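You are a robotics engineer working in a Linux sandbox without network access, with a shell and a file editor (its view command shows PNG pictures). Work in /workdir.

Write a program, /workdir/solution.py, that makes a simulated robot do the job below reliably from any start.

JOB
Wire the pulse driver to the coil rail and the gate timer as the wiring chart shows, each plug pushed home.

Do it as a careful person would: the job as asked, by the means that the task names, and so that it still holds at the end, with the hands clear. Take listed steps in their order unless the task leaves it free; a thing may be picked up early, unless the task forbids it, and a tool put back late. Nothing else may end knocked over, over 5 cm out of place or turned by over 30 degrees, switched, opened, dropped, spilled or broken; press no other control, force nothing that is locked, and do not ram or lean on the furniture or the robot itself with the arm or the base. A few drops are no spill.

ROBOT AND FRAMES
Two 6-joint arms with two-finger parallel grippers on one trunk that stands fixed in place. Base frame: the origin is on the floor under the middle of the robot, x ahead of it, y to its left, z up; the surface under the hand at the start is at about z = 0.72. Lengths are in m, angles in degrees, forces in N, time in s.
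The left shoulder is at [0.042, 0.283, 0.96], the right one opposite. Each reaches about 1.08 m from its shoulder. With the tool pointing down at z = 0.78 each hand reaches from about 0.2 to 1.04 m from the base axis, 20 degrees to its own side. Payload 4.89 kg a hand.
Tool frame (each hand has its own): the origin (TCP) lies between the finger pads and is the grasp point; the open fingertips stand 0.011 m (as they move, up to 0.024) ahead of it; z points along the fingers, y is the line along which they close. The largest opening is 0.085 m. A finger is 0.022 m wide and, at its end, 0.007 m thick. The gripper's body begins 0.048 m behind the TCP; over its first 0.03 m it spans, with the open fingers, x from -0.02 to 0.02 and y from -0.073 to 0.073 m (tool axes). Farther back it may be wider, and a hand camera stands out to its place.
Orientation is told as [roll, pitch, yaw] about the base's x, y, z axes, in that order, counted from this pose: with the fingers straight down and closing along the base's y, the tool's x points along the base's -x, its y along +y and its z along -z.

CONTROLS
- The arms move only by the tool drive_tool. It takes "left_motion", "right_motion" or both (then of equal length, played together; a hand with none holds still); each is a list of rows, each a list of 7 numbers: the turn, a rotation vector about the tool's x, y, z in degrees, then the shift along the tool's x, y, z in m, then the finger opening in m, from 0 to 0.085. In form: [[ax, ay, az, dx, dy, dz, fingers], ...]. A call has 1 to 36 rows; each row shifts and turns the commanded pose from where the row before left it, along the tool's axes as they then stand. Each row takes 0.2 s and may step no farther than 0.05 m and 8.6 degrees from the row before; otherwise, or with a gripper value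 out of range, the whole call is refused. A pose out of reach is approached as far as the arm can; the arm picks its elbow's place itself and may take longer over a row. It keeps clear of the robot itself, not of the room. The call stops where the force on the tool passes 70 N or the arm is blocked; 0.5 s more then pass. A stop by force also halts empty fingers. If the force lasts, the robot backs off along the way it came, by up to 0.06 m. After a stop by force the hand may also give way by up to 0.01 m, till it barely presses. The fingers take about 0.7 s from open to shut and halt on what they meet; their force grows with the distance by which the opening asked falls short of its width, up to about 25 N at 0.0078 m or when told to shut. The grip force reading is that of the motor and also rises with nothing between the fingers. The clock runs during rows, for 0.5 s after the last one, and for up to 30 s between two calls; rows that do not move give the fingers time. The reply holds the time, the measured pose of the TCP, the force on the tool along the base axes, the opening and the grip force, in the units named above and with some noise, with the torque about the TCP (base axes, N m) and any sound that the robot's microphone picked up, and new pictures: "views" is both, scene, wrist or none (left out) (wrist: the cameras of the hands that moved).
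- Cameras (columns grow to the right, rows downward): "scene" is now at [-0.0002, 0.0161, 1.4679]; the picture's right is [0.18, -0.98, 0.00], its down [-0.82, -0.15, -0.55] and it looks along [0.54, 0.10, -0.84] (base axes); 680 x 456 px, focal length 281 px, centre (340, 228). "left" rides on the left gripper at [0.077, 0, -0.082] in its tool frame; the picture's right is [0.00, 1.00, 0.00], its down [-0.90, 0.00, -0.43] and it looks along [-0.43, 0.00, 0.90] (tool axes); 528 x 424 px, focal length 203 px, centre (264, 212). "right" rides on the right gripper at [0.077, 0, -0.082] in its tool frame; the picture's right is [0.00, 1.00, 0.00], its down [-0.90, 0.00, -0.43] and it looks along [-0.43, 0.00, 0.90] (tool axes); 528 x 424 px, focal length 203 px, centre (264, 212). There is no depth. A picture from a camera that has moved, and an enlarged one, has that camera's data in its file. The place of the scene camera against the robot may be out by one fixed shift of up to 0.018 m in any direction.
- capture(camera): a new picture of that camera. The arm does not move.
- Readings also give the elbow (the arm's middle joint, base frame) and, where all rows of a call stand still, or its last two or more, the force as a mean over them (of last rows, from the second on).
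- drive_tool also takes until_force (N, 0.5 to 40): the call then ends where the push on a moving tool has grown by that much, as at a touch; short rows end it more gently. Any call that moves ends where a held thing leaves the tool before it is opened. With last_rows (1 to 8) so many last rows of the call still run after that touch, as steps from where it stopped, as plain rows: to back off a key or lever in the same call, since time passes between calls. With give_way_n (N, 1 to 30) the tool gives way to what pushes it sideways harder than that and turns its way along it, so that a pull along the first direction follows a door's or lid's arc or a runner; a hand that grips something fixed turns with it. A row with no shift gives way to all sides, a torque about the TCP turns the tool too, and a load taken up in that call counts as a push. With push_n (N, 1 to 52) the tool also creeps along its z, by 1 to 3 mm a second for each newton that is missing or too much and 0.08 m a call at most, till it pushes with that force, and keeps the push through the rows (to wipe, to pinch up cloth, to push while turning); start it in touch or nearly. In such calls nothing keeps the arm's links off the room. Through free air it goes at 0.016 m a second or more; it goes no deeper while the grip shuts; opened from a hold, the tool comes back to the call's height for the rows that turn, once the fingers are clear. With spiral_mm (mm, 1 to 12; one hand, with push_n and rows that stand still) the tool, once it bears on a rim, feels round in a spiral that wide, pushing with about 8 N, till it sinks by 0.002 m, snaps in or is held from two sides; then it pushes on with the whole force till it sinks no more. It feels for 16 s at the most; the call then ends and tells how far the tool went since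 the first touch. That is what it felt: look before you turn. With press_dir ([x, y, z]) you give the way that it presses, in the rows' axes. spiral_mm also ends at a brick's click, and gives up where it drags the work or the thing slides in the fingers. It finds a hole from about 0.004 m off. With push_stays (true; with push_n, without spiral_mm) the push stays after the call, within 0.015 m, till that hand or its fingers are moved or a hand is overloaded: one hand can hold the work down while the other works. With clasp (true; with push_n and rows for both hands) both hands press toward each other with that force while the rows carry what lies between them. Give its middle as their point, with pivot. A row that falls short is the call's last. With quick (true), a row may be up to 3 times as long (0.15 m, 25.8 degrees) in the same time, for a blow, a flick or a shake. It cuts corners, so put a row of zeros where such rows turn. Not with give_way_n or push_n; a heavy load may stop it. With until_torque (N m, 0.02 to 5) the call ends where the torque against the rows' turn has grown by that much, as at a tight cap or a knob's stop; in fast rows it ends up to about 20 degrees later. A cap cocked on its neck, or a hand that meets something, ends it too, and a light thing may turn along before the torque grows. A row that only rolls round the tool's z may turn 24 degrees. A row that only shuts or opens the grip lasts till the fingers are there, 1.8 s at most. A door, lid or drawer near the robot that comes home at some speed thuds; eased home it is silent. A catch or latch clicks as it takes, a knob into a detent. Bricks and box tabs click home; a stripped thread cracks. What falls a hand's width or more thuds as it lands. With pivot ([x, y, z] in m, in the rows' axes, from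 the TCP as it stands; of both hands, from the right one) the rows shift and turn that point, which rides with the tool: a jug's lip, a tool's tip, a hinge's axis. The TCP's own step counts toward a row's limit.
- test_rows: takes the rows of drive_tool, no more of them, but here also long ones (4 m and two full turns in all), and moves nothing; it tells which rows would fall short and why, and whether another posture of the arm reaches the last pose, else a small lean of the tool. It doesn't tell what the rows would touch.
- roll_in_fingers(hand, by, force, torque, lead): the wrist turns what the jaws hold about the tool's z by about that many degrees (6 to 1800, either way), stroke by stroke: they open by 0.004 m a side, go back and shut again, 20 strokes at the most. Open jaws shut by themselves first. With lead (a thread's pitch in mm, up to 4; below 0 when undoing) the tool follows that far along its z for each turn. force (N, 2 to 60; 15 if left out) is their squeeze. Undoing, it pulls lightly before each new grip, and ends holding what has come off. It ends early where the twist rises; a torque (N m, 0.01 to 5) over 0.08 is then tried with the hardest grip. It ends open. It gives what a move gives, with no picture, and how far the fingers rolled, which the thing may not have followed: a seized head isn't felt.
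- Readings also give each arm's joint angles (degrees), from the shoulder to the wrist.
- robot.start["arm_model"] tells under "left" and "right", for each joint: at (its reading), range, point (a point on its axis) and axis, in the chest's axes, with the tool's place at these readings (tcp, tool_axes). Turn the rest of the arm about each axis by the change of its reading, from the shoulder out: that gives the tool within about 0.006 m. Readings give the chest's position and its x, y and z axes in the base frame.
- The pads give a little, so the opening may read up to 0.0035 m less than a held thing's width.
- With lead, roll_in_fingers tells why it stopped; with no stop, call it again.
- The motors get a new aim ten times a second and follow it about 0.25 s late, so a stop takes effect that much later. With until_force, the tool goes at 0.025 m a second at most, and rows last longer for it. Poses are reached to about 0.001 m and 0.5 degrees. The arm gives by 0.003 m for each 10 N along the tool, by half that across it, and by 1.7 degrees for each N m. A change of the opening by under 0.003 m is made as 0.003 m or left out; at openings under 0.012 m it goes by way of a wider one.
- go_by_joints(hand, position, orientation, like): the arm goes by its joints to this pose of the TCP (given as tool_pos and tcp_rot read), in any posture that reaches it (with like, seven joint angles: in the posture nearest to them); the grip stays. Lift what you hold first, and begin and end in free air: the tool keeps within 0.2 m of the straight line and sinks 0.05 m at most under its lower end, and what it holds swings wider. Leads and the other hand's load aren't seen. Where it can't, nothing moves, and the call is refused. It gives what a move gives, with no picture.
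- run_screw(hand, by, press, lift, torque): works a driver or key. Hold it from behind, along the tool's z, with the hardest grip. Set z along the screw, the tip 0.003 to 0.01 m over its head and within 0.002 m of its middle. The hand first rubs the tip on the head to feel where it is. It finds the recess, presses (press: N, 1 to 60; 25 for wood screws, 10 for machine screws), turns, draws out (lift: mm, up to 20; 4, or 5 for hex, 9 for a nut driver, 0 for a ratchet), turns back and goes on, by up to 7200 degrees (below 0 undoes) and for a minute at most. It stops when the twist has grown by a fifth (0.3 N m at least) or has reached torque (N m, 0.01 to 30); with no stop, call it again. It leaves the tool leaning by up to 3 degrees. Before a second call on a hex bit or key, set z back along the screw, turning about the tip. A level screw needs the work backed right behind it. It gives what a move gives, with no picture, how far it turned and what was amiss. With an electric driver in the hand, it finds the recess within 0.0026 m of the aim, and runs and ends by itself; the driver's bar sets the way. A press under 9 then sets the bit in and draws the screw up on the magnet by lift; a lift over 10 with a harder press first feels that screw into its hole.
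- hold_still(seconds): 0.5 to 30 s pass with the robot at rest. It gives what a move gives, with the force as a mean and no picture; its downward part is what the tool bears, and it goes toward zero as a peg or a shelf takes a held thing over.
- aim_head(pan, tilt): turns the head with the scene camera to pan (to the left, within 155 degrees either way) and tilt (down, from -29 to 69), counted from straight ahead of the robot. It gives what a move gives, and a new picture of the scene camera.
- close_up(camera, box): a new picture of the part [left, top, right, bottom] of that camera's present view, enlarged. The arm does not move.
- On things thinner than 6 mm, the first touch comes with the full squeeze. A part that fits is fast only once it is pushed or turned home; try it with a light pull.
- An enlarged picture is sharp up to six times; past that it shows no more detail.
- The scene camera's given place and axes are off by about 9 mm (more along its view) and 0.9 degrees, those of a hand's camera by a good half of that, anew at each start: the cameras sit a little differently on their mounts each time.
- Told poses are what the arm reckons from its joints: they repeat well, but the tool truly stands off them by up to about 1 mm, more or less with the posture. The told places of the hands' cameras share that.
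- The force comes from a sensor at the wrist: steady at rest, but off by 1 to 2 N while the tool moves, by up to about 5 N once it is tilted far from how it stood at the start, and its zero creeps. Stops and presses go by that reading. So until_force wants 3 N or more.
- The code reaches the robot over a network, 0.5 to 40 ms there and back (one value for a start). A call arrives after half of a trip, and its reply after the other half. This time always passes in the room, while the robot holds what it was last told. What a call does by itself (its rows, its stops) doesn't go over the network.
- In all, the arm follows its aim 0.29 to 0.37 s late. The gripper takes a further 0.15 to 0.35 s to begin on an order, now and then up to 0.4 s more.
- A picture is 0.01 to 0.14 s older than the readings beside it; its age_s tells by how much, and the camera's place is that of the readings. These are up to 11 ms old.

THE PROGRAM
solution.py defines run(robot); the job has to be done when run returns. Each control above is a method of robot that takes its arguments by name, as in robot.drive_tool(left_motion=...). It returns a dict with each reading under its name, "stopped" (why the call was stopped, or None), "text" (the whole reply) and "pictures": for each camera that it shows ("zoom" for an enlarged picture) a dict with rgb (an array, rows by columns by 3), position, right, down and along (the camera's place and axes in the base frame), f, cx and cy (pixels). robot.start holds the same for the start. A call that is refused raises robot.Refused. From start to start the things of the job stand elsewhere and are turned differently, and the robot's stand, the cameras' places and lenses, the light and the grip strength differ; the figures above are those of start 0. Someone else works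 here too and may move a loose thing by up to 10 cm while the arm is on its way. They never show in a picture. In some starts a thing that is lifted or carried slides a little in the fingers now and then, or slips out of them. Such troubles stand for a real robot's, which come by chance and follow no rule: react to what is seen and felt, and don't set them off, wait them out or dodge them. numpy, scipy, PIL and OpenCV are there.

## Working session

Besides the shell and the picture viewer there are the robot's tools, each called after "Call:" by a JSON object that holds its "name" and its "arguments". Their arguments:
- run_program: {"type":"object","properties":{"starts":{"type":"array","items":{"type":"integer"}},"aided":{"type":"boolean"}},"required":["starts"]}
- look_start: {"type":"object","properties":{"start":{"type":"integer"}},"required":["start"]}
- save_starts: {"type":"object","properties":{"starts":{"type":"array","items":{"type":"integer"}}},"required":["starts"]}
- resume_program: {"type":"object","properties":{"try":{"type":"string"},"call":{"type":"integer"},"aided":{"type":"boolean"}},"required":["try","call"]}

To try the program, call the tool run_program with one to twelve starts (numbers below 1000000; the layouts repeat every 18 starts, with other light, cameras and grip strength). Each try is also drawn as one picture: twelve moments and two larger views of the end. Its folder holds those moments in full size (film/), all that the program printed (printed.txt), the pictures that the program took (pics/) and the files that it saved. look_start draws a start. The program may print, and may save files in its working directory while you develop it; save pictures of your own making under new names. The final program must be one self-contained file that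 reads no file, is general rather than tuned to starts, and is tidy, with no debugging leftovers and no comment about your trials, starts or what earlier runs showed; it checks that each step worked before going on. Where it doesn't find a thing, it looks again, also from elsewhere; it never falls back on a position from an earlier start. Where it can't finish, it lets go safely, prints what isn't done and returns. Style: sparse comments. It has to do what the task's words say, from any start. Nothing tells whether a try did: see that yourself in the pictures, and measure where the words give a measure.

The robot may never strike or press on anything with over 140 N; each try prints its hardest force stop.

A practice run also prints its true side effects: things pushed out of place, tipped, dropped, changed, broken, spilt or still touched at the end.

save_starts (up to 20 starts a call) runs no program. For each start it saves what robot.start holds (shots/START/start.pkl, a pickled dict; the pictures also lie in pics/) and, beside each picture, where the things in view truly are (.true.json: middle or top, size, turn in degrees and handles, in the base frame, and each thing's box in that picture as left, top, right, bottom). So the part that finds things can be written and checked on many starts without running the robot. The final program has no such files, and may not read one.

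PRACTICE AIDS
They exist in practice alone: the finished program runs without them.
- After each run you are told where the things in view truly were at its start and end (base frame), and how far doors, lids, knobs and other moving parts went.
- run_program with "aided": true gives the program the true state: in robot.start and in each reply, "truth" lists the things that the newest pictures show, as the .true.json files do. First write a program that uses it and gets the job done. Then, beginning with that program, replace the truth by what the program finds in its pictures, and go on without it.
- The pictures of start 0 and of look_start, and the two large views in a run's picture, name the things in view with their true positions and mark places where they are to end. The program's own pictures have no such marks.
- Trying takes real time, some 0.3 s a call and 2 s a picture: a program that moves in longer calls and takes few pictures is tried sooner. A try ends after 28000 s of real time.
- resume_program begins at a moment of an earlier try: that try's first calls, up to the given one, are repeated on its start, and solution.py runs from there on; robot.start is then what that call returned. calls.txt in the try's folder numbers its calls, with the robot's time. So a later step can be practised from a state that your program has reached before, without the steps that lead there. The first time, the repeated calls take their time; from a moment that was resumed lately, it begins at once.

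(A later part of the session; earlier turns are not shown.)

```bash
cd /workdir && cat src/c_sockets.py src/d_leads.py src/d2_held.py
```

```text
def socket_places(boxes):
    own = boxes[SOCKET_BOX]
    return own[:, :3] + SOCKET_SIDE[:, None] * np.stack([beside(yaw) for yaw in own[:, 3]])


def hexagon(across, per_side):
    """Points on a nut's outline (column, row) and their outward normals."""
    angles = np.repeat(np.arange(6) * np.pi / 3, per_side)
    normals = np.stack([np.cos(angles), np.sin(angles)], -1)
    along = np.tile(np.linspace(-0.2, 0.2, per_side), 6)[:, None] * across
    return normals * across / 2 + along * normals[:, ::-1] * [-1, 1], normals


def nut_scores(rgb, step):
    """How much each cell of a front panel looks like a dark hole in a nut."""
    image = np.log(blur(rgb, 0.0005 / step) + 12)
    rows, cols = np.indices(image.shape[:2])
    cells = np.stack([cols, rows], -1) + 0.5
    angles = np.arange(12) * np.pi / 6
    ring = np.stack([np.cos(angles), np.sin(angles)], -1) / step
    nut = np.stack([sample(image, cells + 0.0053 * d) for d in ring])
    panel = np.stack([sample(image, cells + 0.0096 * d) for d in ring])
    contrast = np.sort(np.linalg.norm(nut - panel, axis=-1), axis=0)[2]
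    uneven = np.median(np.linalg.norm(panel - np.median(panel, axis=0), axis=-1), axis=0)
    hole = np.sort(nut.mean(-1), axis=0)[2] - image.mean(-1)
    return np.minimum(contrast - 2 * uneven, 1.5 * hole)


def nut_middle(view, place, yaw):
    """The pixel of a socket's middle, from the outline of its nut, or None."""
    sheet = Sheet(place, -beside(yaw), -UP, 0.024, 0.024, 0.0002)
    rgb, seen = sheet.draw(view)
    if not seen[15:-15, 15:-15].all():
        return None
    image = blur(rgb, 1.0)
    panel = np.median(np.concatenate([image[:, :12], image[:, -12:]], 1).reshape(-1, 3), axis=0)
    outline, normals = hexagon(NUT_ACROSS / sheet.step, 7)
    middle, grow = np.array(sheet.shape[::-1]) / 2, 0.0
    for reach in (9, 6, 6):
        steps = np.arange(-reach, reach + 1)
        cuts = sample(image, (middle + outline + grow * normals)[:, None] + steps[:, None] * normals[:, None])
        fall = -np.diff(np.linalg.norm(cuts - panel, axis=-1), axis=1)
        weight = np.maximum(fall - 0.4 * fall.max(1, keepdims=True), 0) + 1e-9
        edge = weight @ (steps[1:] - 0.5) / weight.sum(1)
        design = np.column_stack([normals, np.ones(len(normals))])
        fit = least_squares(lambda p: design @ p - edge, np.zeros(3), loss='cauchy', f_scale=0.5)
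        middle, grow = middle + fit.x[:2], grow + fit.x[2]
    if np.mean(np.abs(fit.fun) < 1.3) < 0.7 or abs(grow) > 5:
        return None
    return view.project(sheet.point(*(middle - 0.5)))


def sight_group(view, boxes, group, reach):
    """The pixels of a group of three sockets that lies within reach of where it is expected."""
    places = socket_places(boxes)[3 * group:3 * group + 3]
    yaw = boxes[SOCKET_BOX[3 * group], 3]
    sheet = Sheet(places[1], -beside(yaw), -UP, 0.1 + 2 * reach, 0.03 + 2 * reach, 0.0006)
    rgb, seen = sheet.draw(view)
    score = nut_scores(rgb, sheet.step) * ndimage.binary_erosion(seen, iterations=8)
    peaks = np.argwhere((score == ndimage.maximum_filter(score, 15)) & (score > 0.04))
    peaks = sorted(peaks, key=lambda p: -score[tuple(p)])[:10]
    found = [(score[r, c], sheet.point(c, r)) for r, c in peaks]
    if reach < 0.01:
        chosen = [next((p for _, p in found if np.linalg.norm(p - place) < reach), None) for place in places]
    else:
        chosen, best = [], 0
        for trio in itertools.combinations(sorted(found, key=lambda f: -f[1] @ beside(yaw)), 3):
            a, b, c = (p for _, p in trio)
            even = np.linalg.norm(a + c - 2 * b) < 0.004 and abs(a[2] - c[2]) < 0.012
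            strength = sum(s for s, _ in trio) * (1 - np.linalg.norm(b - places[1]) / (3 * reach))
            if even and 0.06 < np.linalg.norm(a - c) < 0.086 and strength > best:
                chosen, best = [a, b, c], strength
    sights = {3 * group + k: nut_middle(view, p, yaw) for k, p in enumerate(chosen) if p is not None}
    return {k: px for k, px in sights.items() if px is not None}


def adjust(boxes, sightings):
    """Fits the boxes and both cameras' mounts to the sightings (hand, view, {socket: pixel})."""
    def unpack(p):
        return p[:12].reshape(3, 4), dict(zip(HANDS, p[12:24].reshape(2, 6))), p[24:].reshape(-1, 6)

    def misfit(p):
        now, mounts, wobble = unpack(p)
        places = socket_places(now)
        out = []
        for (hand, view, sights), extra in zip(sightings, wobble):
            view.set_mount(mounts[hand] + extra)
            seen = np.array(list(sights.values()))
            out.append(((view.project(places[list(sights)]) - seen) / view.f / 0.0005).ravel())
        moved = now - boxes
        out += [(moved / [0.05, 0.05, 1, 0.2]).ravel(), (np.diff(moved, axis=0) / [0.02, 0.02, 1, 0.02]).ravel()]
        out += [(now[:, 2] - SOCKET_Z) / 0.0005]
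        out += [m / [0.0035, 0.0035, 0.007, 0.007, 0.007, 0.007] for m in mounts.values()]
        return np.concatenate(out + [(wobble / np.repeat([0.0002, 0.0005], 3)).ravel()])

    start = np.concatenate([boxes.ravel(), np.zeros(12 + 6 * len(sightings))])
    fit = least_squares(misfit, start, x_scale=0.001, loss='soft_l1', f_scale=3.0, max_nfev=40)
    count = 2 * sum(len(s[2]) for s in sightings)
    now, mounts, _ = unpack(fit.x)
    for hand, view, _ in sightings:
        view.set_mount(mounts[hand])
    return now, mounts, np.sqrt(np.mean(fit.fun[:count] ** 2))



def colour_shares(ratio, spread):
    """How much of each lead colour a cell shows, from its ratio to the background."""
    hue, _, value = hue_and_chroma(ratio)
    chroma = value - ratio.min(-1)
    share = np.clip(2.5 * chroma / np.maximum(ndimage.maximum_filter(chroma, spread), 0.45) - 0.75, 0, 1)
    gaps = np.stack([hue_gap(hue, h) for h in HUES.values()])
    shares = {c: share * (gaps.argmin(0) == k) * (gaps[k] < 25) for k, c in enumerate(HUES)}
    shares['black'] = np.clip((0.72 - value) / 0.2, 0, 1) * np.clip((0.24 - chroma) / 0.1, 0, 1)
    return {c: s.astype(np.float32) for c, s in shares.items()}


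def terminal_dots(dark, step):
    """The cells of the chart's row of twelve dots, from left to right, or None."""
    spots = blur(cv2.morphologyEx(dark, cv2.MORPH_OPEN, disc(0.009, step)), 0.003 / step)
    peaks = np.argwhere((spots == ndimage.maximum_filter(spots, int(0.018 / step))) & (spots > 0.25))
    peaks = np.array(sorted(sorted(peaks, key=lambda p: -spots[tuple(p)])[:60], key=lambda p: p[1]))
    best, dots = 0, None
    for a, b in itertools.combinations(peaks, 2):
        if 0.2 < (b[1] - a[1]) * step < 0.6 and abs(b[0] - a[0]) < 0.25 * (b[1] - a[1]):
            off = peaks[:, 0] - np.interp(peaks[:, 1], [a[1], b[1]], [a[0], b[0]], -1e3, -1e3)
            row = peaks[np.abs(off) * step < 0.005]
            gaps = np.diff(row[:, 1])
            if len(row) == 12 and gaps.max() < 1.6 * gaps.min() and spots[tuple(row.T)].sum() > best:
                best, dots = spots[tuple(row.T)].sum(), row[:, ::-1]
    return dots


def read_chart(view, place, yaw):
    """The colour of the wire at each of the twelve sockets, or None."""
    sheet = Sheet(place, -beside(yaw), -unit(UP + 0.35 * heading(yaw)), 0.66, 0.3, 0.001)
    rgb, seen = sheet.draw(view)
    rgb = blur(rgb, 0.8)
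    paper = blur(cv2.morphologyEx(rgb, cv2.MORPH_CLOSE, np.ones((25, 25))), 3)
    ratio = (rgb + 2) / (paper + 2)
    dots = terminal_dots((1 - ratio.min(-1)) * seen, sheet.step)
    if dots is None:
        return None
    gap = np.median(np.diff(dots[:, 0]))
    stub = np.stack(np.meshgrid(np.linspace(-0.25, 0.25, 17), np.linspace(0.6, 0.75, 4)), -1) * gap
    colours = []
    for dot in dots:
        across = sample(ratio, dot + stub + 0.5).mean(0)
        wire = across[across.min(-1).argmin()]
        hue = hue_and_chroma(wire)[0]
        coloured = np.ptp(wire) > 0.3 * (1 - wire.min())
        colours.append(nearest_colour(hue) if coloured else 'black')
    return colours if all(colours.count(c) == 2 for c in COLOURS) else None


def patch(along, across):
    """Points in a plug's own axes (given in mm), on both sides of its axis."""
    return np.array([(a, s * b) for a in along for b in across for s in (1, -1)]) / 1000


def disc(size, step):
    return cv2.getStructuringElement(cv2.MORPH_ELLIPSE, (int(size / step) | 1,) * 2)


def floor_cells(rgb, seen, step):
    """The wide warm-coloured areas that reach the border of what is seen."""
    hue, chroma, _ = hue_and_chroma(blur(rgb, 0.001 / step))
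    warm = ((chroma > 0.13) & (hue_gap(hue, 30) < 40) & seen).astype(np.uint8)
    labels, count = ndimage.label(cv2.morphologyEx(warm, cv2.MORPH_OPEN, disc(0.014, step)))
    border = ~ndimage.binary_erosion(seen, iterations=3)
    floor = np.zeros(seen.shape, np.uint8)
    for k in range(1, count + 1):
        if (border & (labels == k)).sum() * step / 3 > 0.05:
            floor[labels == k] = 1
    return cv2.dilate(floor, disc(0.008, step)) > 0


PLUG_SHOWS = [(0.35, patch(np.linspace(-12.5, 12.5, 11), (1.5, 4.5))),
              (0.15, patch((10.5, 12.5), (1.5, 3.5))),
              (0.30, patch((-17, -20, -23), (1,))),
              (0.20, patch((-27, -31), (0.3,)))]
PLUG_FRONT = [(0.25, patch((15.5, 17.5), (3, 5))), (0.35, patch((17, 21, 25, 30), (0.5, 1.5)))]
PLUG_SIDES = [(0.45, patch(np.linspace(-12, 12, 9), (7.5, 9))), (0.20, patch((-18, -22, -26), (6.5,)))]


class Plug:
    """A plug on the table; score is 0 where it is hidden and only its cord's course tells its place."""

    def __init__(self, colour, place, yaw, score=0.0, course=None):
        self.colour, self.place, self.yaw, self.score, self.course = colour, place, yaw, score, course

    @classmethod
    def ending(cls, colour, course):
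        """The plug at the end of a course."""
        way = unit(course[-1] - course[-4])
        return cls(colour, course[-1] + PLUG_TAIL * way, yaw_of(way), 0.0, course[::-1])

    def points(self, local):
        return self.place + local[..., :1] * heading(self.yaw) + local[..., 1:] * beside(self.yaw)

    def axis(self, *distances):
        return self.place + np.outer(distances, heading(self.yaw))


class Ground:
    """Pictures from one place, laid on the table and split into the leads' colours."""

    def __init__(self, views, sheet, free):
        self.eye, self.sheet = views[0].at, sheet
        step = sheet.step
        self.seen = np.zeros(sheet.shape, bool)
        self.shares = {c: np.zeros(sheet.shape, np.float32) for c in COLOURS}
        for view in views:
            rgb, seen = sheet.draw(view)
            seen &= free
            if seen.sum() < 100:
                continue
            rgb = balanced(rgb, np.median(rgb[seen], axis=0)).astype(np.float32)
            seen &= ~floor_cells(rgb, seen, step)
            bright = np.where(seen, rgb.mean(-1), np.median(rgb.mean(-1)[seen]))
            small = cv2.resize(bright.clip(0, 255), None, fx=step / 0.002, fy=step / 0.002, interpolation=cv2.INTER_AREA)
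            table = cv2.resize(cv2.medianBlur(small.astype(np.uint8), 35), sheet.shape[::-1]).astype(np.float32)
            ratio = (blur(rgb, 0.0005 / step) + 2) / (table[..., None] + 2)
            for colour, share in colour_shares(ratio, int(0.007 / step) | 1).items():
                self.shares[colour] = np.maximum(self.shares[colour], share * seen)
            self.seen |= seen
        self.any = np.clip(sum(self.shares.values()), 0, 1)
        # What is dark right beside a coloured lead may be its shadow.
        coloured = np.clip(sum(self.shares[c] for c in HUES), 0, 1)
        bodies = cv2.morphologyEx(coloured, cv2.MORPH_OPEN, disc(0.008, step))
        shade = np.maximum(cv2.dilate(coloured, disc(0.011, step)), cv2.dilate(bodies, disc(0.024, step)))
        self.sure = dict(self.shares, black=self.shares['black'] * (1 - 0.6 * shade))

    def at(self, image, points, outside=0.0):
        return sample(image - np.float32(outside), self.sheet.cell(points) + 0.5, cv2.BORDER_CONSTANT) + outside

    def widened(self, place, yaw):
        """How much wider a round thing looks from the side."""
        ray = self.eye - place
        return np.hypot(1, ray @ beside(yaw) / ray[2])

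    def match(self, shows, own, place):
        """The best place, heading and score of a plug near the given place."""
        yaw = 0.0
        for shift, turn, turns in ((0.003, 15, 12), (0.001, 4, 4), (0.0003, 1, 3)):
            steps = shift * np.arange(-4, 5)
            places = place + np.array([(x, y, 0) for x in steps for y in steps])
            yaws = yaw + np.radians(turn) * np.arange(-turns, turns + 1)
            sides = []
            for image, pattern in ((shows, PLUG_SHOWS), (own, PLUG_FRONT), (own, PLUG_SIDES)):
                local = np.concatenate([points for _, points in pattern])
                weights = np.concatenate([np.full(len(points), w / len(points)) for w, points in pattern])
                spots = np.stack([Plug(None, 0, y).points(local * [1, self.widened(place, y)]) for y in yaws])
                values = self.at(image, places[:, None, None] + spots) * weights
                sides.append(np.stack([values[..., ::2].sum(-1), values[..., 1::2].sum(-1)]))
            # A shadow or the lead's other plug may lie along one side.
            spill = 1.7 * sides[2].min(0) + 0.3 * sides[2].max(0)
            scores = sides[0].sum(0) - sides[1].sum(0) - spill
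            i, j = np.unravel_index(scores.argmax(), scores.shape)
            place, yaw = places[i], yaws[j]
        return place, wrap(yaw), scores.max()

    def plugs(self, colour):
        """The plugs of a colour that lie on the table, the surest first."""
        own, step = self.sure[colour], self.sheet.step
        filled = cv2.morphologyEx(own, cv2.MORPH_CLOSE, disc(0.006, step))
        shows = blur(np.maximum(filled, 0.55 * self.any), 0.0006 / step)
        spills = blur(np.where(self.seen, own, np.float32(0.4)), 0.0006 / step)
        body = blur(filled, 0.004 / step)
        peaks = np.argwhere((body == ndimage.maximum_filter(body, int(0.012 / step))) & (body > 0.45))
        tried, found = [], []
        for row, col in sorted(peaks, key=lambda p: -body[tuple(p)]):
            place = self.sheet.point(col, row)
            if len(tried) < 14 and all(np.linalg.norm(place - other) > 0.008 for other in tried):
                tried.append(place)
                found.append(Plug(colour, *self.match(shows, spills, place)))
        kept = []
        for plug in sorted(found, key=lambda p: -p.score):
            if plug.score > 0.6 and all(np.linalg.norm(plug.place - other.place) > 0.035
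                                        or abs((plug.place - other.place) @ beside(other.yaw)) > 0.009
                                        for other in kept):
                kept.append(plug)
        return kept

    def trace(self, plug, length=CORD):
        """The course of the cord from a plug's tail."""
        step = self.sheet.step
        shows = np.where(self.seen, np.maximum(self.sure[plug.colour], 0.5 * self.any), np.float32(0.3))
        shows = blur(np.minimum(shows, 0.3 + blur(shows, 0.0015 / step)), 0.0007 / step)
        turns = np.radians(np.arange(-36, 37, 6))
        points = plug.axis(-PLUG_TAIL)[None]
        yaws, scores = np.array([plug.yaw + np.pi]), np.zeros(1)
        for _ in range(int(length / LINK)):
            new = yaws[:, None] + turns
            ends = points[:, -1:] + LINK * np.stack([np.cos(new), np.sin(new), 0 * new], -1)
            total = (scores[:, None] + self.at(shows, ends, 0.3) - 1.2 * turns ** 2).ravel()
            order = np.argsort(-total)
            states = np.column_stack([ends.reshape(-1, 3)[:, :2] // 0.002, new.ravel() // 0.2]) @ [1e6, 1e3, 1]
            keep = order[np.sort(np.unique(states[order], return_index=True)[1])[:80]]
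            points = np.concatenate([points[keep // len(turns)], ends.reshape(-1, 1, 3)[keep]], 1)
            yaws, scores = new.ravel()[keep], total[keep]
        return points[0]

    def shown(self, colour, course):
        """How much of a course shows the colour."""
        return self.at(self.sure[colour], course).mean()

    def legs(self, colour):
        """The two courses that run from a lead's outermost bend to its ends, or None."""
        labels, count = ndimage.label(blur(self.sure[colour], 0.001 / self.sheet.step) > 0.55)
        sizes = np.bincount(labels.ravel())[1:] * self.sheet.step ** 2
        found = []
        for k in np.argsort(-sizes)[:5]:
            if sizes[k] > 6e-5:
                cells = np.argwhere(labels == k + 1)
                row, col = cells[cells[:, 0] > cells[:, 0].max() - 0.004 / self.sheet.step].mean(0)
                ways = (self.sheet.right, -self.sheet.right)
                starts = [Plug(colour, self.sheet.point(col, row) + PLUG_TAIL * way, yaw_of(way)) for way in ways]
                found.append([self.trace(start, CORD / 2) for start in starts])
        return max(found, key=lambda legs: self.shown(colour, np.concatenate(legs)), default=None)

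    def refit(self, colour, course):
        """A course that was seen from elsewhere, shifted sideways onto the cord."""
        across = np.cross(UP, unit(np.gradient(course, axis=0)))
        shifts = np.linspace(-0.012, 0.012, 49)
        shows = self.at(self.sure[colour], course[:, None] + shifts[:, None] * across[:, None])
        shows = ndimage.gaussian_filter(shows, (1.5, 3), mode='nearest') - 15 * np.abs(shifts)
        return course + shifts[shows.argmax(1), None] * across

    def strokes(self, lines):
        """A map of these lines, each given with its width."""
        image = np.zeros(self.sheet.shape, np.float32)
        for points, width in lines:
            cells = np.round(self.sheet.cell(points)).astype(np.int32)
            cv2.polylines(image, [cells], False, 1, int(width / self.sheet.step))
        return image

    def foreign(self, plug, course):
        """A map of all that is not this plug or the given part of its cord."""
        wide = self.widened(plug.place, plug.yaw)
        margin = 0.014 if plug.colour == 'black' else 0.006
        mine = self.strokes([(plug.axis(0.011, -0.018), margin + 0.012 * wide), (course, 0.01 * wide)])
        others = sum(share * (1 - mine if c == plug.colour else 1) for c, share in self.sure.items())
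        return np.clip(2 * others - 1, 0, 1).astype(np.float32)

    def area(self, image, place, yaw, along, across):
        """How much of the map (mm2) lies within so many mm along and across from a place."""
        local = patch(np.arange(-along, along + 0.5), np.arange(0.5, across))
        return self.at(image, Plug(None, place, yaw).points(local)).sum()


def standing_out(view, ground, colour, socket, yaw):
    """How far a plug stands out beyond its place at home in this socket, or None without a plug."""
    def along(outs, sides):
        return Plug(None, socket, yaw).points(patch(-1000 * outs, sides)).reshape(len(outs), -1, 3)

    shows = cv2.morphologyEx(ground.shares[colour], cv2.MORPH_CLOSE, disc(0.004, ground.sheet.step))
    points = along(np.arange(0.026, 0.039, 0.001), np.arange(0.5, 8))
    weights = ground.at(shows, points) ** 2 + 1e-3
    socket = socket + np.average((points - socket) @ beside(yaw), weights=weights) * beside(yaw)
    outs = np.arange(0.008, 0.056, 0.0005)
    body = np.cumsum(ground.at(shows, along(outs, (3.5, 4.5))).mean(1) - 0.5)
    gap = outs[body.argmax()] - 2 * PLUG_HALF
    if body.max() < 8 or not -0.004 < gap < 0.016:
        return None
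    # The end of the sleeve is the sharpest mark.
    gaps = gap + np.arange(-0.0025, 0.0025, 0.0001)
    colours = sample(blur(view.rgb, 0.7), view.project(along(gaps + 0.038, (2.4, 2.7)))).mean(1)
    change = np.linalg.norm(np.diff(colours, axis=0), axis=1)
    return np.average(gaps[1:], weights=np.maximum(change - change.max() / 2, 1e-9))


class Lead:
    """A lead as it lies: its loose ends, and its line in steps of 1 mm from the first of them on."""

    def __init__(self, ground, colour, ends, halves):
        self.colour, self.ends = colour, ends
        self.line = resampled(np.concatenate([halves[0], halves[1][::-1]]), 0.001)
        self.tree = cKDTree(self.line)
        across = np.cross(UP, unit(np.gradient(self.line, axis=0)))
        shows = np.where(ndimage.binary_erosion(ground.seen, iterations=3), ground.shares[colour], np.float32(1))
        self.shows = ground.at(shows, self.line + np.array([-0.0008, 0, 0.0008])[:, None, None] * across, 1).max(0)
        self.beneath = {}

    def distance(self, points):
        return np.minimum(self.tree.query(points, distance_upper_bound=0.04)[0], 0.04)

    def under(self, other):
        """Where along its line the other lead is seen on top of it."""
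        distance, nearest = other.tree.query(self.line)
        unbroken = ndimage.minimum_filter1d(other.shows, 3)[nearest]
        return (distance < 0.0025) & (self.shows < np.minimum(unbroken - 0.1, 0.7))

    def seen_from(self, plug):
        """The line from this end on, and how many of its points come before anything lies on it."""
        order = slice(None, None, 1 if plug is self.ends[0] else -1)
        covered = np.any([np.zeros(len(self.line)), *self.beneath.values()], axis=0)[order]
        return self.line[order], int(np.append(covered, True).argmax())

    def side(self, plug):
        """1 for the end that is on the left when the lead lies in its natural bend, else -1."""
        line = self.seen_from(plug)[0] - plug.place
        return 1 if np.cross(line[:-1], line[1:])[:, 2].sum() > 0 else -1


def plug_edges():
    """The edges of a plug seen from behind and above, as lines of points (along, across, up), and their weights."""
    def rim(along, radius, first, last):
        angles = np.radians(np.linspace(first, last, 5))
        return np.column_stack([along + 0 * angles, radius * np.sin(angles), radius * np.cos(angles)])

    def flank(first, last):
        return np.linspace((*first, 0), (*last, 0), 5)

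    edges = np.array([rim(13.8, 5.6, 0, 25), rim(13.8, 5.6, 25, 55), rim(-12.9, 5.6, 0, 30), rim(-12.9, 5.6, 30, 60),
                      rim(-14, 4.2, 0, 60), rim(-24.1, 3, 0, 60), rim(-24.1, 3, 90, 135), flank((-17, 3.8), (-24, 3)),
                      flank((13, 5.55), (4, 5.55)), flank((0, 5.55), (-13, 5.55))]) / 1000
    return np.concatenate([edges, edges * [1, -1, 1]]), np.tile([5, 5, 5, 5, 3, 4, 5, 6, 6, 6], 2) / 100


def fit_in_fingers(view, at, axes, expected, on_table=False):
    """A held plug's middle in the tool's axes, and how far its pin dips."""
    edges, weights = plug_edges()
    along, across, up = np.moveaxis(edges, -1, 0)
    image, pose = np.log(view.rgb + 12), expected
    x, _, z = unit(expected[:3] + (at - view.at) @ axes)
    ways = np.array([[z / 1000, 0, -x / 1000, 0], [0, 0.001, 0, 0], [x / 1000, 0, z / 1000, 0], [0, 0, 0, np.radians(1)]])
    for sigma, steps, counts in ((0.35, (0.5, 0.5, 0, 2), (15, 2, 0, 10)), (0.2, (0.25, 0.25, 2, 1.2), (2, 1, 4, 4)),
                                 (0.15, (0.1, 0.1, 0.5, 0.5), (2, 2, 2, 2))):
        sigma *= view.f / 130
        slopes = [sigma / 8 * cv2.Sobel(blur(image, sigma), cv2.CV_32F, dx, 1 - dx) for dx in (1, 0)]
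        poses = pose + np.array(list(itertools.product(*(s * np.arange(-n, n + 1) for s, n in zip(steps, counts))))) @ ways
        x, y, z, dip = poses.T[..., None, None]
        local = np.stack([x - along * np.cos(dip) - up * np.sin(dip), y + across, z + along * np.sin(dip) - up * np.cos(dip)], -1)
        px = view.project(at + local @ axes.T)
        middles, runs = (px[:, :, 1:] + px[:, :, :-1]) / 2, unit(np.diff(px, axis=2))
        right, down = (sample(slope, middles.reshape(len(px), -1, 2)).reshape(*runs.shape[:-1], 3) for slope in slopes)
        strength = np.linalg.norm((right * runs[..., 1:] - down * runs[..., :1]).mean(2), axis=-1)
        off = poses - expected
        # A tilted plug rests on one of its rims.
        off[:, 2] += on_table * PLUG_HALF * np.abs(np.sin(poses[:, 3]))
        scores = strength / (strength + 0.08) @ weights - 0.6 * np.sqrt(np.abs(off[:, [0, 2]])).sum(1) - 0.1 * np.abs(off[:, 3])
        pose = poses[scores.argmax()]
    return pose, scores.max()
```

```bash
cd /workdir && cat src/e_bench.py
```

```text
def log(*words):  # dbg
    with open('log.txt', 'a') as f:  # dbg
        print(*[np.round(w, 4) if isinstance(w, (np.ndarray, float)) else w for w in words], file=f)  # dbg


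class Bench:
    """The boxes and the chart, and the hands' moves and looks in front of them."""

    def __init__(self, robot):
        self.robot = robot
        self.arms = Arms(robot)
        self.boxes = self.chart = self.front = self.hand = None
        self.seated = set()
        self.held = dict.fromkeys(HANDS)

    def note(self, *words):  # dbg
        r, h = self.arms.reading, self.hand or 'left'  # dbg
        heard = [t for t in r['text'].split('\n') if 'heard' in t]  # dbg
        log('%6.1f' % r['time_s'], *words, '|', h[0], r[h + '_tool_pos'], r[h + '_tcp_rot'], r[h + '_force'], r[h + '_width'], r[h + '_finger_force'], r.get('stopped'), *heard)  # dbg

    @property
    def yaw(self):
        return self.boxes[1, 3]

    @property
    def sockets(self):
        return socket_places(self.boxes)

    @property
    def other(self):
        return HANDS[self.hand == 'left']

    def spot(self, out, left, z):
        """A place given by its distance in front of the driver and to the left of its middle."""
        return level(self.boxes[1, :3] - out * heading(self.yaw) + left * beside(self.yaw), z)

    def out(self, points):
        return (self.boxes[1, :3] - points) @ heading(self.yaw)

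    def left(self, points):
        return (points - self.boxes[1, :3]) @ beside(self.yaw)

    def pair(self, colour):
        """The left and the right socket of a lead."""
        return [k for k in range(12) if self.chart[k] == colour]

    # Finding the boxes and reading the chart

    def first_looks(self):
        for camera in ('right', 'left', 'scene'):
            yield View(self.robot.start['pictures'][camera])
        for x, y in ((0.55, -0.15), (0.7, -0.15), (0.55, -0.35), (0.55, 0.1)):
            self.use('right')
            self.arms.move({'right': [(np.array([x, y, 1.15]), attitude(0), OPEN)]}, settle=1)
            yield self.arms.look('right')

    def measure_sockets(self, boxes):
        """Both hands look at the sockets from several sides; tells whether the sightings agree."""
        arms, sightings = self.arms, []
        groups = {'left': (0, 1), 'right': (2, 3)}
        looks = np.zeros(4, int)
        self.hand = None
        for turn, pitch, distance in SOCKET_VIEWS:
            places, yaw = socket_places(boxes).reshape(2, 6, 3), boxes[1, 3]
            poses = [gazing(part.mean(0) + 0.01 * UP, distance, yaw + np.radians(turn), np.radians(pitch))
                     for part in places]
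            arms.move({h: [(*pose, OPEN)] for h, pose in zip(HANDS, poses)}, settle=1)
            for hand, part in zip(HANDS, places):
                margin = (0.02 if looks[list(groups[hand])].all() else 0.055) * beside(yaw)
                view = arms.look(hand, np.concatenate([part + margin, part - margin]))
                sights = {}
                for group in groups[hand]:
                    found = sight_group(view, boxes, group, 0.007 if looks[group] else 0.035)
                    if len(found) >= 2:
                        looks[group] += 1
                        sights.update(found)
                if sights:
                    sightings.append((hand, view, sights))
            if not sightings:
                continue
            boxes, arms.mount, misfit = adjust(boxes, sightings)
            self.note('sockets', looks, misfit)  # dbg
            if looks.min() >= 3 and misfit < 3:
                break
        self.boxes = boxes
        return looks.min() >= 2 and misfit < 3

    def survey(self):
        for view in self.first_looks():
            boxes = rough_boxes(view)
            if boxes is not None and self.measure_sockets(boxes):
                log('boxes', self.boxes.ravel(), self.arms.mount)  # dbg
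                return
        raise Trouble('the sockets were not found')

    def read_chart(self):
        for left, back, pitch in ((0, 0.36, -38), (0.06, 0.4, -34), (-0.06, 0.4, -34), (0, 0.46, -28)):
            self.use('left')
            target = self.spot(-0.18, left, SOCKET_Z + 0.18)
            self.go(*gazing(target, back, self.yaw, np.radians(pitch)), OPEN, strict=False)
            view = self.arms.look('left', target + np.outer([-0.27, 0.27], beside(self.yaw)))
            self.chart = read_chart(view, self.spot(-0.2, left, SOCKET_Z + 0.165), self.yaw)
            self.note('chart', self.chart)  # dbg
            if self.chart:
                return
        raise Trouble('the wiring chart could not be read')

    # Moving one hand while the other waits

    def use(self, hand):
        """Makes a hand the working one; the other goes aside unless it holds something."""
        if hand != self.hand:
            self.hand = hand
            if not self.held[self.other]:
                self.park(self.other)

    def park(self, hand):
        at, axes = self.arms.aim[hand]
        rest = np.array([0.4, 0.6 * SIDE[hand], 1.05]) if self.boxes is None else self.spot(0.18, 0.55 * SIDE[hand], 1.05)
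        self.arms.move({hand: [(level(at, max(at[2], HOVER)), axes, None), (rest, attitude(0), None)]})

    def hand_for(self, *places):
        spare = {hand: reach_left(hand, np.array(places)).min() for hand in HANDS}
        return self.hand if spare[self.hand] > 0.08 else max(HANDS, key=spare.get)

    def go(self, at, axes, grip=None, by=(), strict=True, **options):
        path = [(p, a, grip) for p, a in (*by, (at, axes))]
        return (self.arms.travel if strict else self.arms.move)({self.hand: path}, **options)

    def rise(self, height):
        """The waypoint straight above the hand, if it is lower than that."""
        at, axes = self.arms.aim[self.hand]
        return [(level(at, height), axes)] if at[2] < height - 0.005 else []

    def facing(self, along):
        """The hand's heading for gripping something that runs this way."""
        turn = wrap(along - self.yaw)
        return self.yaw + (turn if abs(turn) < WIDEST_TURN else wrap(turn + np.pi))

    def has_room(self, place, yaw, gap):
        """Whether the gripper clears the boxes and the plugs in them when it is down there."""
        turn = yaw - self.yaw
        if self.out(place) < 0.004 + 0.02 * abs(np.cos(turn)) + 0.057 * abs(np.sin(turn)):
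            return False
        tails = self.sockets[sorted(self.seated), None] - np.outer([0.02, 0.03, 0.04], heading(self.yaw)) - place
        return not np.any((np.abs(tails @ heading(yaw)) < 0.017) & (np.abs(tails @ beside(yaw)) < gap / 2 + 0.02))

    # Looking at the leads

    def ground(self, views, sheet):
        points = sheet.points()
        rays = (points - views[0].at) @ self.arms.pose(self.hand)[1]
        clear_of_fingers = rays[..., 0] > -0.6 * rays[..., 2]
        return Ground(views, sheet, clear_of_fingers & self.on_table(points))

    def on_table(self, points):
        return (self.out(points) > 0.004) & (self.out(points) < np.polyval(self.front, self.left(points)) - 0.003)

    def table_front(self, views):
        """The table's front edge as a line: its distance from the driver against the way to the left."""
        sheet = Sheet(self.spot(0.28, 0, PLUG_Z), -beside(self.yaw), -heading(self.yaw), 0.56, 0.12, 0.001)
        edge = []
        for view in views:
            rgb, seen = sheet.draw(view)
            table = ndimage.median_filter(np.median(rgb[:30], axis=0), (61, 1))
            plain = seen & (np.abs(np.log((rgb + 2) / (table + 2))).max(-1) < 0.25)
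            columns = np.flatnonzero(seen[:40].all(0))
            edge.append(sheet.point(columns, np.cumsum(plain - 0.5, axis=0).argmax(0)[columns]))
        edge = np.concatenate(edge)[::4]
        return siegelslopes(self.out(edge), self.left(edge))[:2]

    def overview(self, left=0.0):
        self.go(self.spot(0.11, left, TABLE + 0.29), attitude(self.yaw), GAP, by=self.rise(HOVER), settle=1)
        views = [self.arms.look(self.hand, [self.spot(out, side, PLUG_Z) for out in (-0.02, 0.3) for side in half])
                 for half in ((0.35, -0.025), (0.025, -0.35))]
        self.front = self.table_front(views)
        return self.ground(views, Sheet(self.spot(0.155, 0, PLUG_Z), -beside(self.yaw), -heading(self.yaw), 0.74, 0.31, 0.001))

    def look_down(self, place, along):
        """Looks from straight above a place at what lies behind and around it."""
        yaw = self.yaw + np.clip(wrap(self.facing(along) - self.yaw), -1.2, 1.2)
        at = within_reach(self.hand, level(place + CAMERA_AT[0] * heading(yaw), HOVER))
        self.go(at, attitude(yaw), GAP, by=self.rise(HOVER), settle=1)
        sheet = Sheet(level(place, PLUG_Z) - 0.02 * heading(along), -beside(yaw), -heading(yaw), 0.2, 0.2, 0.0006)
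        return self.ground([self.arms.look(self.hand, sheet.points()[::20, ::20])], sheet)

    def seen_in(self, ground, socket):
        """How a plug in a socket appears on the table's plane."""
        ray = self.sockets[socket] - PLUG_HALF * heading(self.yaw) - ground.eye
        return Plug(self.chart[socket], ground.eye + ray * (PLUG_Z - ground.eye[2]) / ray[2], self.yaw)

    def loose(self, ground, colour):
        """The plugs of a colour on the table, without those that are in their sockets."""
        inside = [self.seen_in(ground, k).axis(0, -0.016) for k in self.pair(colour) if k in self.seated]
        return [plug for plug in ground.plugs(colour)
                if all(np.linalg.norm(plug.place - p, axis=-1).min() > 0.012 for p in inside)]

    def ends(self, ground, colour):
        """The loose ends of a lead, each with the course of its cord."""
        seated = [k for k in self.pair(colour) if k in self.seated]
        plugs = self.loose(ground, colour)
        for plug in plugs:
            plug.course = ground.trace(plug)
            plug.score -= max(0.7 - ground.shown(colour, plug.course[:14]), 0)
        plugs = sorted((p for p in plugs if p.score > 0.55), key=lambda p: -p.score)
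        if seated:
            hidden = Plug.ending(colour, ground.trace(self.seen_in(ground, seated[0])))
            return [next((p for p in plugs if p.score > 0.85 or np.linalg.norm(p.place - hidden.place) < 0.04), hidden)]
        if plugs:
            hidden = Plug.ending(colour, plugs[0].course)
            twins = (p for p in plugs[1:] if p.score > 0.85 or np.linalg.norm(p.place - hidden.place) < 0.03)
            return [plugs[0], next(twins, hidden)]
        legs = ground.legs(colour)
        if legs is None:
            return []
        course = np.concatenate([legs[0][:0:-1], legs[1]])
        return [Plug.ending(colour, course), Plug.ending(colour, course[::-1])]

    def lead(self, ground, colour):
        """A lead as it lies, or None if it is not found."""
        seated = [self.seen_in(ground, k) for k in self.pair(colour) if k in self.seated]
        ends = self.ends(ground, colour) if len(seated) < 2 else []
        links = int(CORD / 2 / LINK) + 1
        halves = [np.concatenate([plug.axis(0.012), plug.course[:links]]) for plug in ends]
        halves += [ground.trace(plug, CORD / 2) for plug in seated]
        return Lead(ground, colour, ends, halves) if len(halves) == 2 else None

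    def inspect(self, plug, within):
        """Looks closely where a plug should be; gives it as it lies now or None, and what lies around."""
        for _ in range(2):
            ground = self.look_down(plug.place, plug.yaw)
            near = [p for p in self.loose(ground, plug.colour) if np.linalg.norm(p.place - plug.place) < within]
            if not near:
                return None, ground
            found = max(near, key=lambda p: p.score - 3 * np.linalg.norm(p.place - plug.place))
            if np.linalg.norm(found.place - plug.place) < 0.02:
                break
            plug, within = found, 0.02
        found.course = ground.trace(found, 0.06)
        return found, ground

    def look_at_fingers(self):
        at, axes = self.arms.pose(self.hand)
        return self.arms.look(self.hand, at + np.array([(0.025, 0, 0.018), (-0.025, 0, 0.005)]) @ axes.T, 4)

    def holds_only(self, view, colour):
        """Whether the picture shows this colour between the fingers, and no other lead's."""
        at, axes = self.arms.pose(self.hand)
        local = np.array([[(x, y, 0.016) for x in np.linspace(-0.002, 0.014, 17)] for y in np.linspace(-0.4, 0.4, 9)])
        points = at + local * [1, max(self.arms.width(self.hand), 0.003), 1] @ axes.T
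        lines = np.median(sample(blur(view.rgb, 2), view.project(points)), axis=1)
        hue, chroma, value = hue_and_chroma(balanced(lines, np.median(view.rgb, axis=(0, 1))))
        k = 1 + np.argmax((chroma * value)[1:-1])
        log('    colour', np.round(lines[k]), float(hue[k]), float(chroma[k]))  # dbg
        seen = nearest_colour(hue[k]) if chroma[k] > 0.25 and chroma[k] * value[k] > 8 else 'black'
        return seen == colour and not np.any((chroma > 0.4) & (chroma * value > 15) & (hue_gap(hue, hue[k]) > 40))

    def plug_gaps(self, sockets):
        """How far the plugs in three sockets stand out beyond their places at home; empty sockets are left out."""
        middle, yaw = self.sockets[sockets[1]] - 0.025 * heading(self.yaw), self.boxes[SOCKET_BOX[sockets[1]], 3]
        self.use(self.hand_for(middle))
        self.go(level(middle + CAMERA_AT[0] * heading(yaw), HOVER + 0.04), attitude(yaw), GAP,
                by=self.rise(HOVER), settle=1)
        sheet = Sheet(middle - 0.015 * heading(yaw), -beside(yaw), -heading(yaw), 0.14, 0.08, 0.0004)
        view = self.arms.look(self.hand, sheet.points()[::20, ::20])
        ground = self.ground([view], sheet)
        gaps = {k: standing_out(view, ground, self.chart[k], self.sockets[k], yaw) for k in sockets}
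        gaps = {k: gap for k, gap in gaps.items() if gap is not None}
        self.note('gaps', {k: round(float(g) * 1000, 1) for k, g in gaps.items()})  # dbg
        return gaps
```

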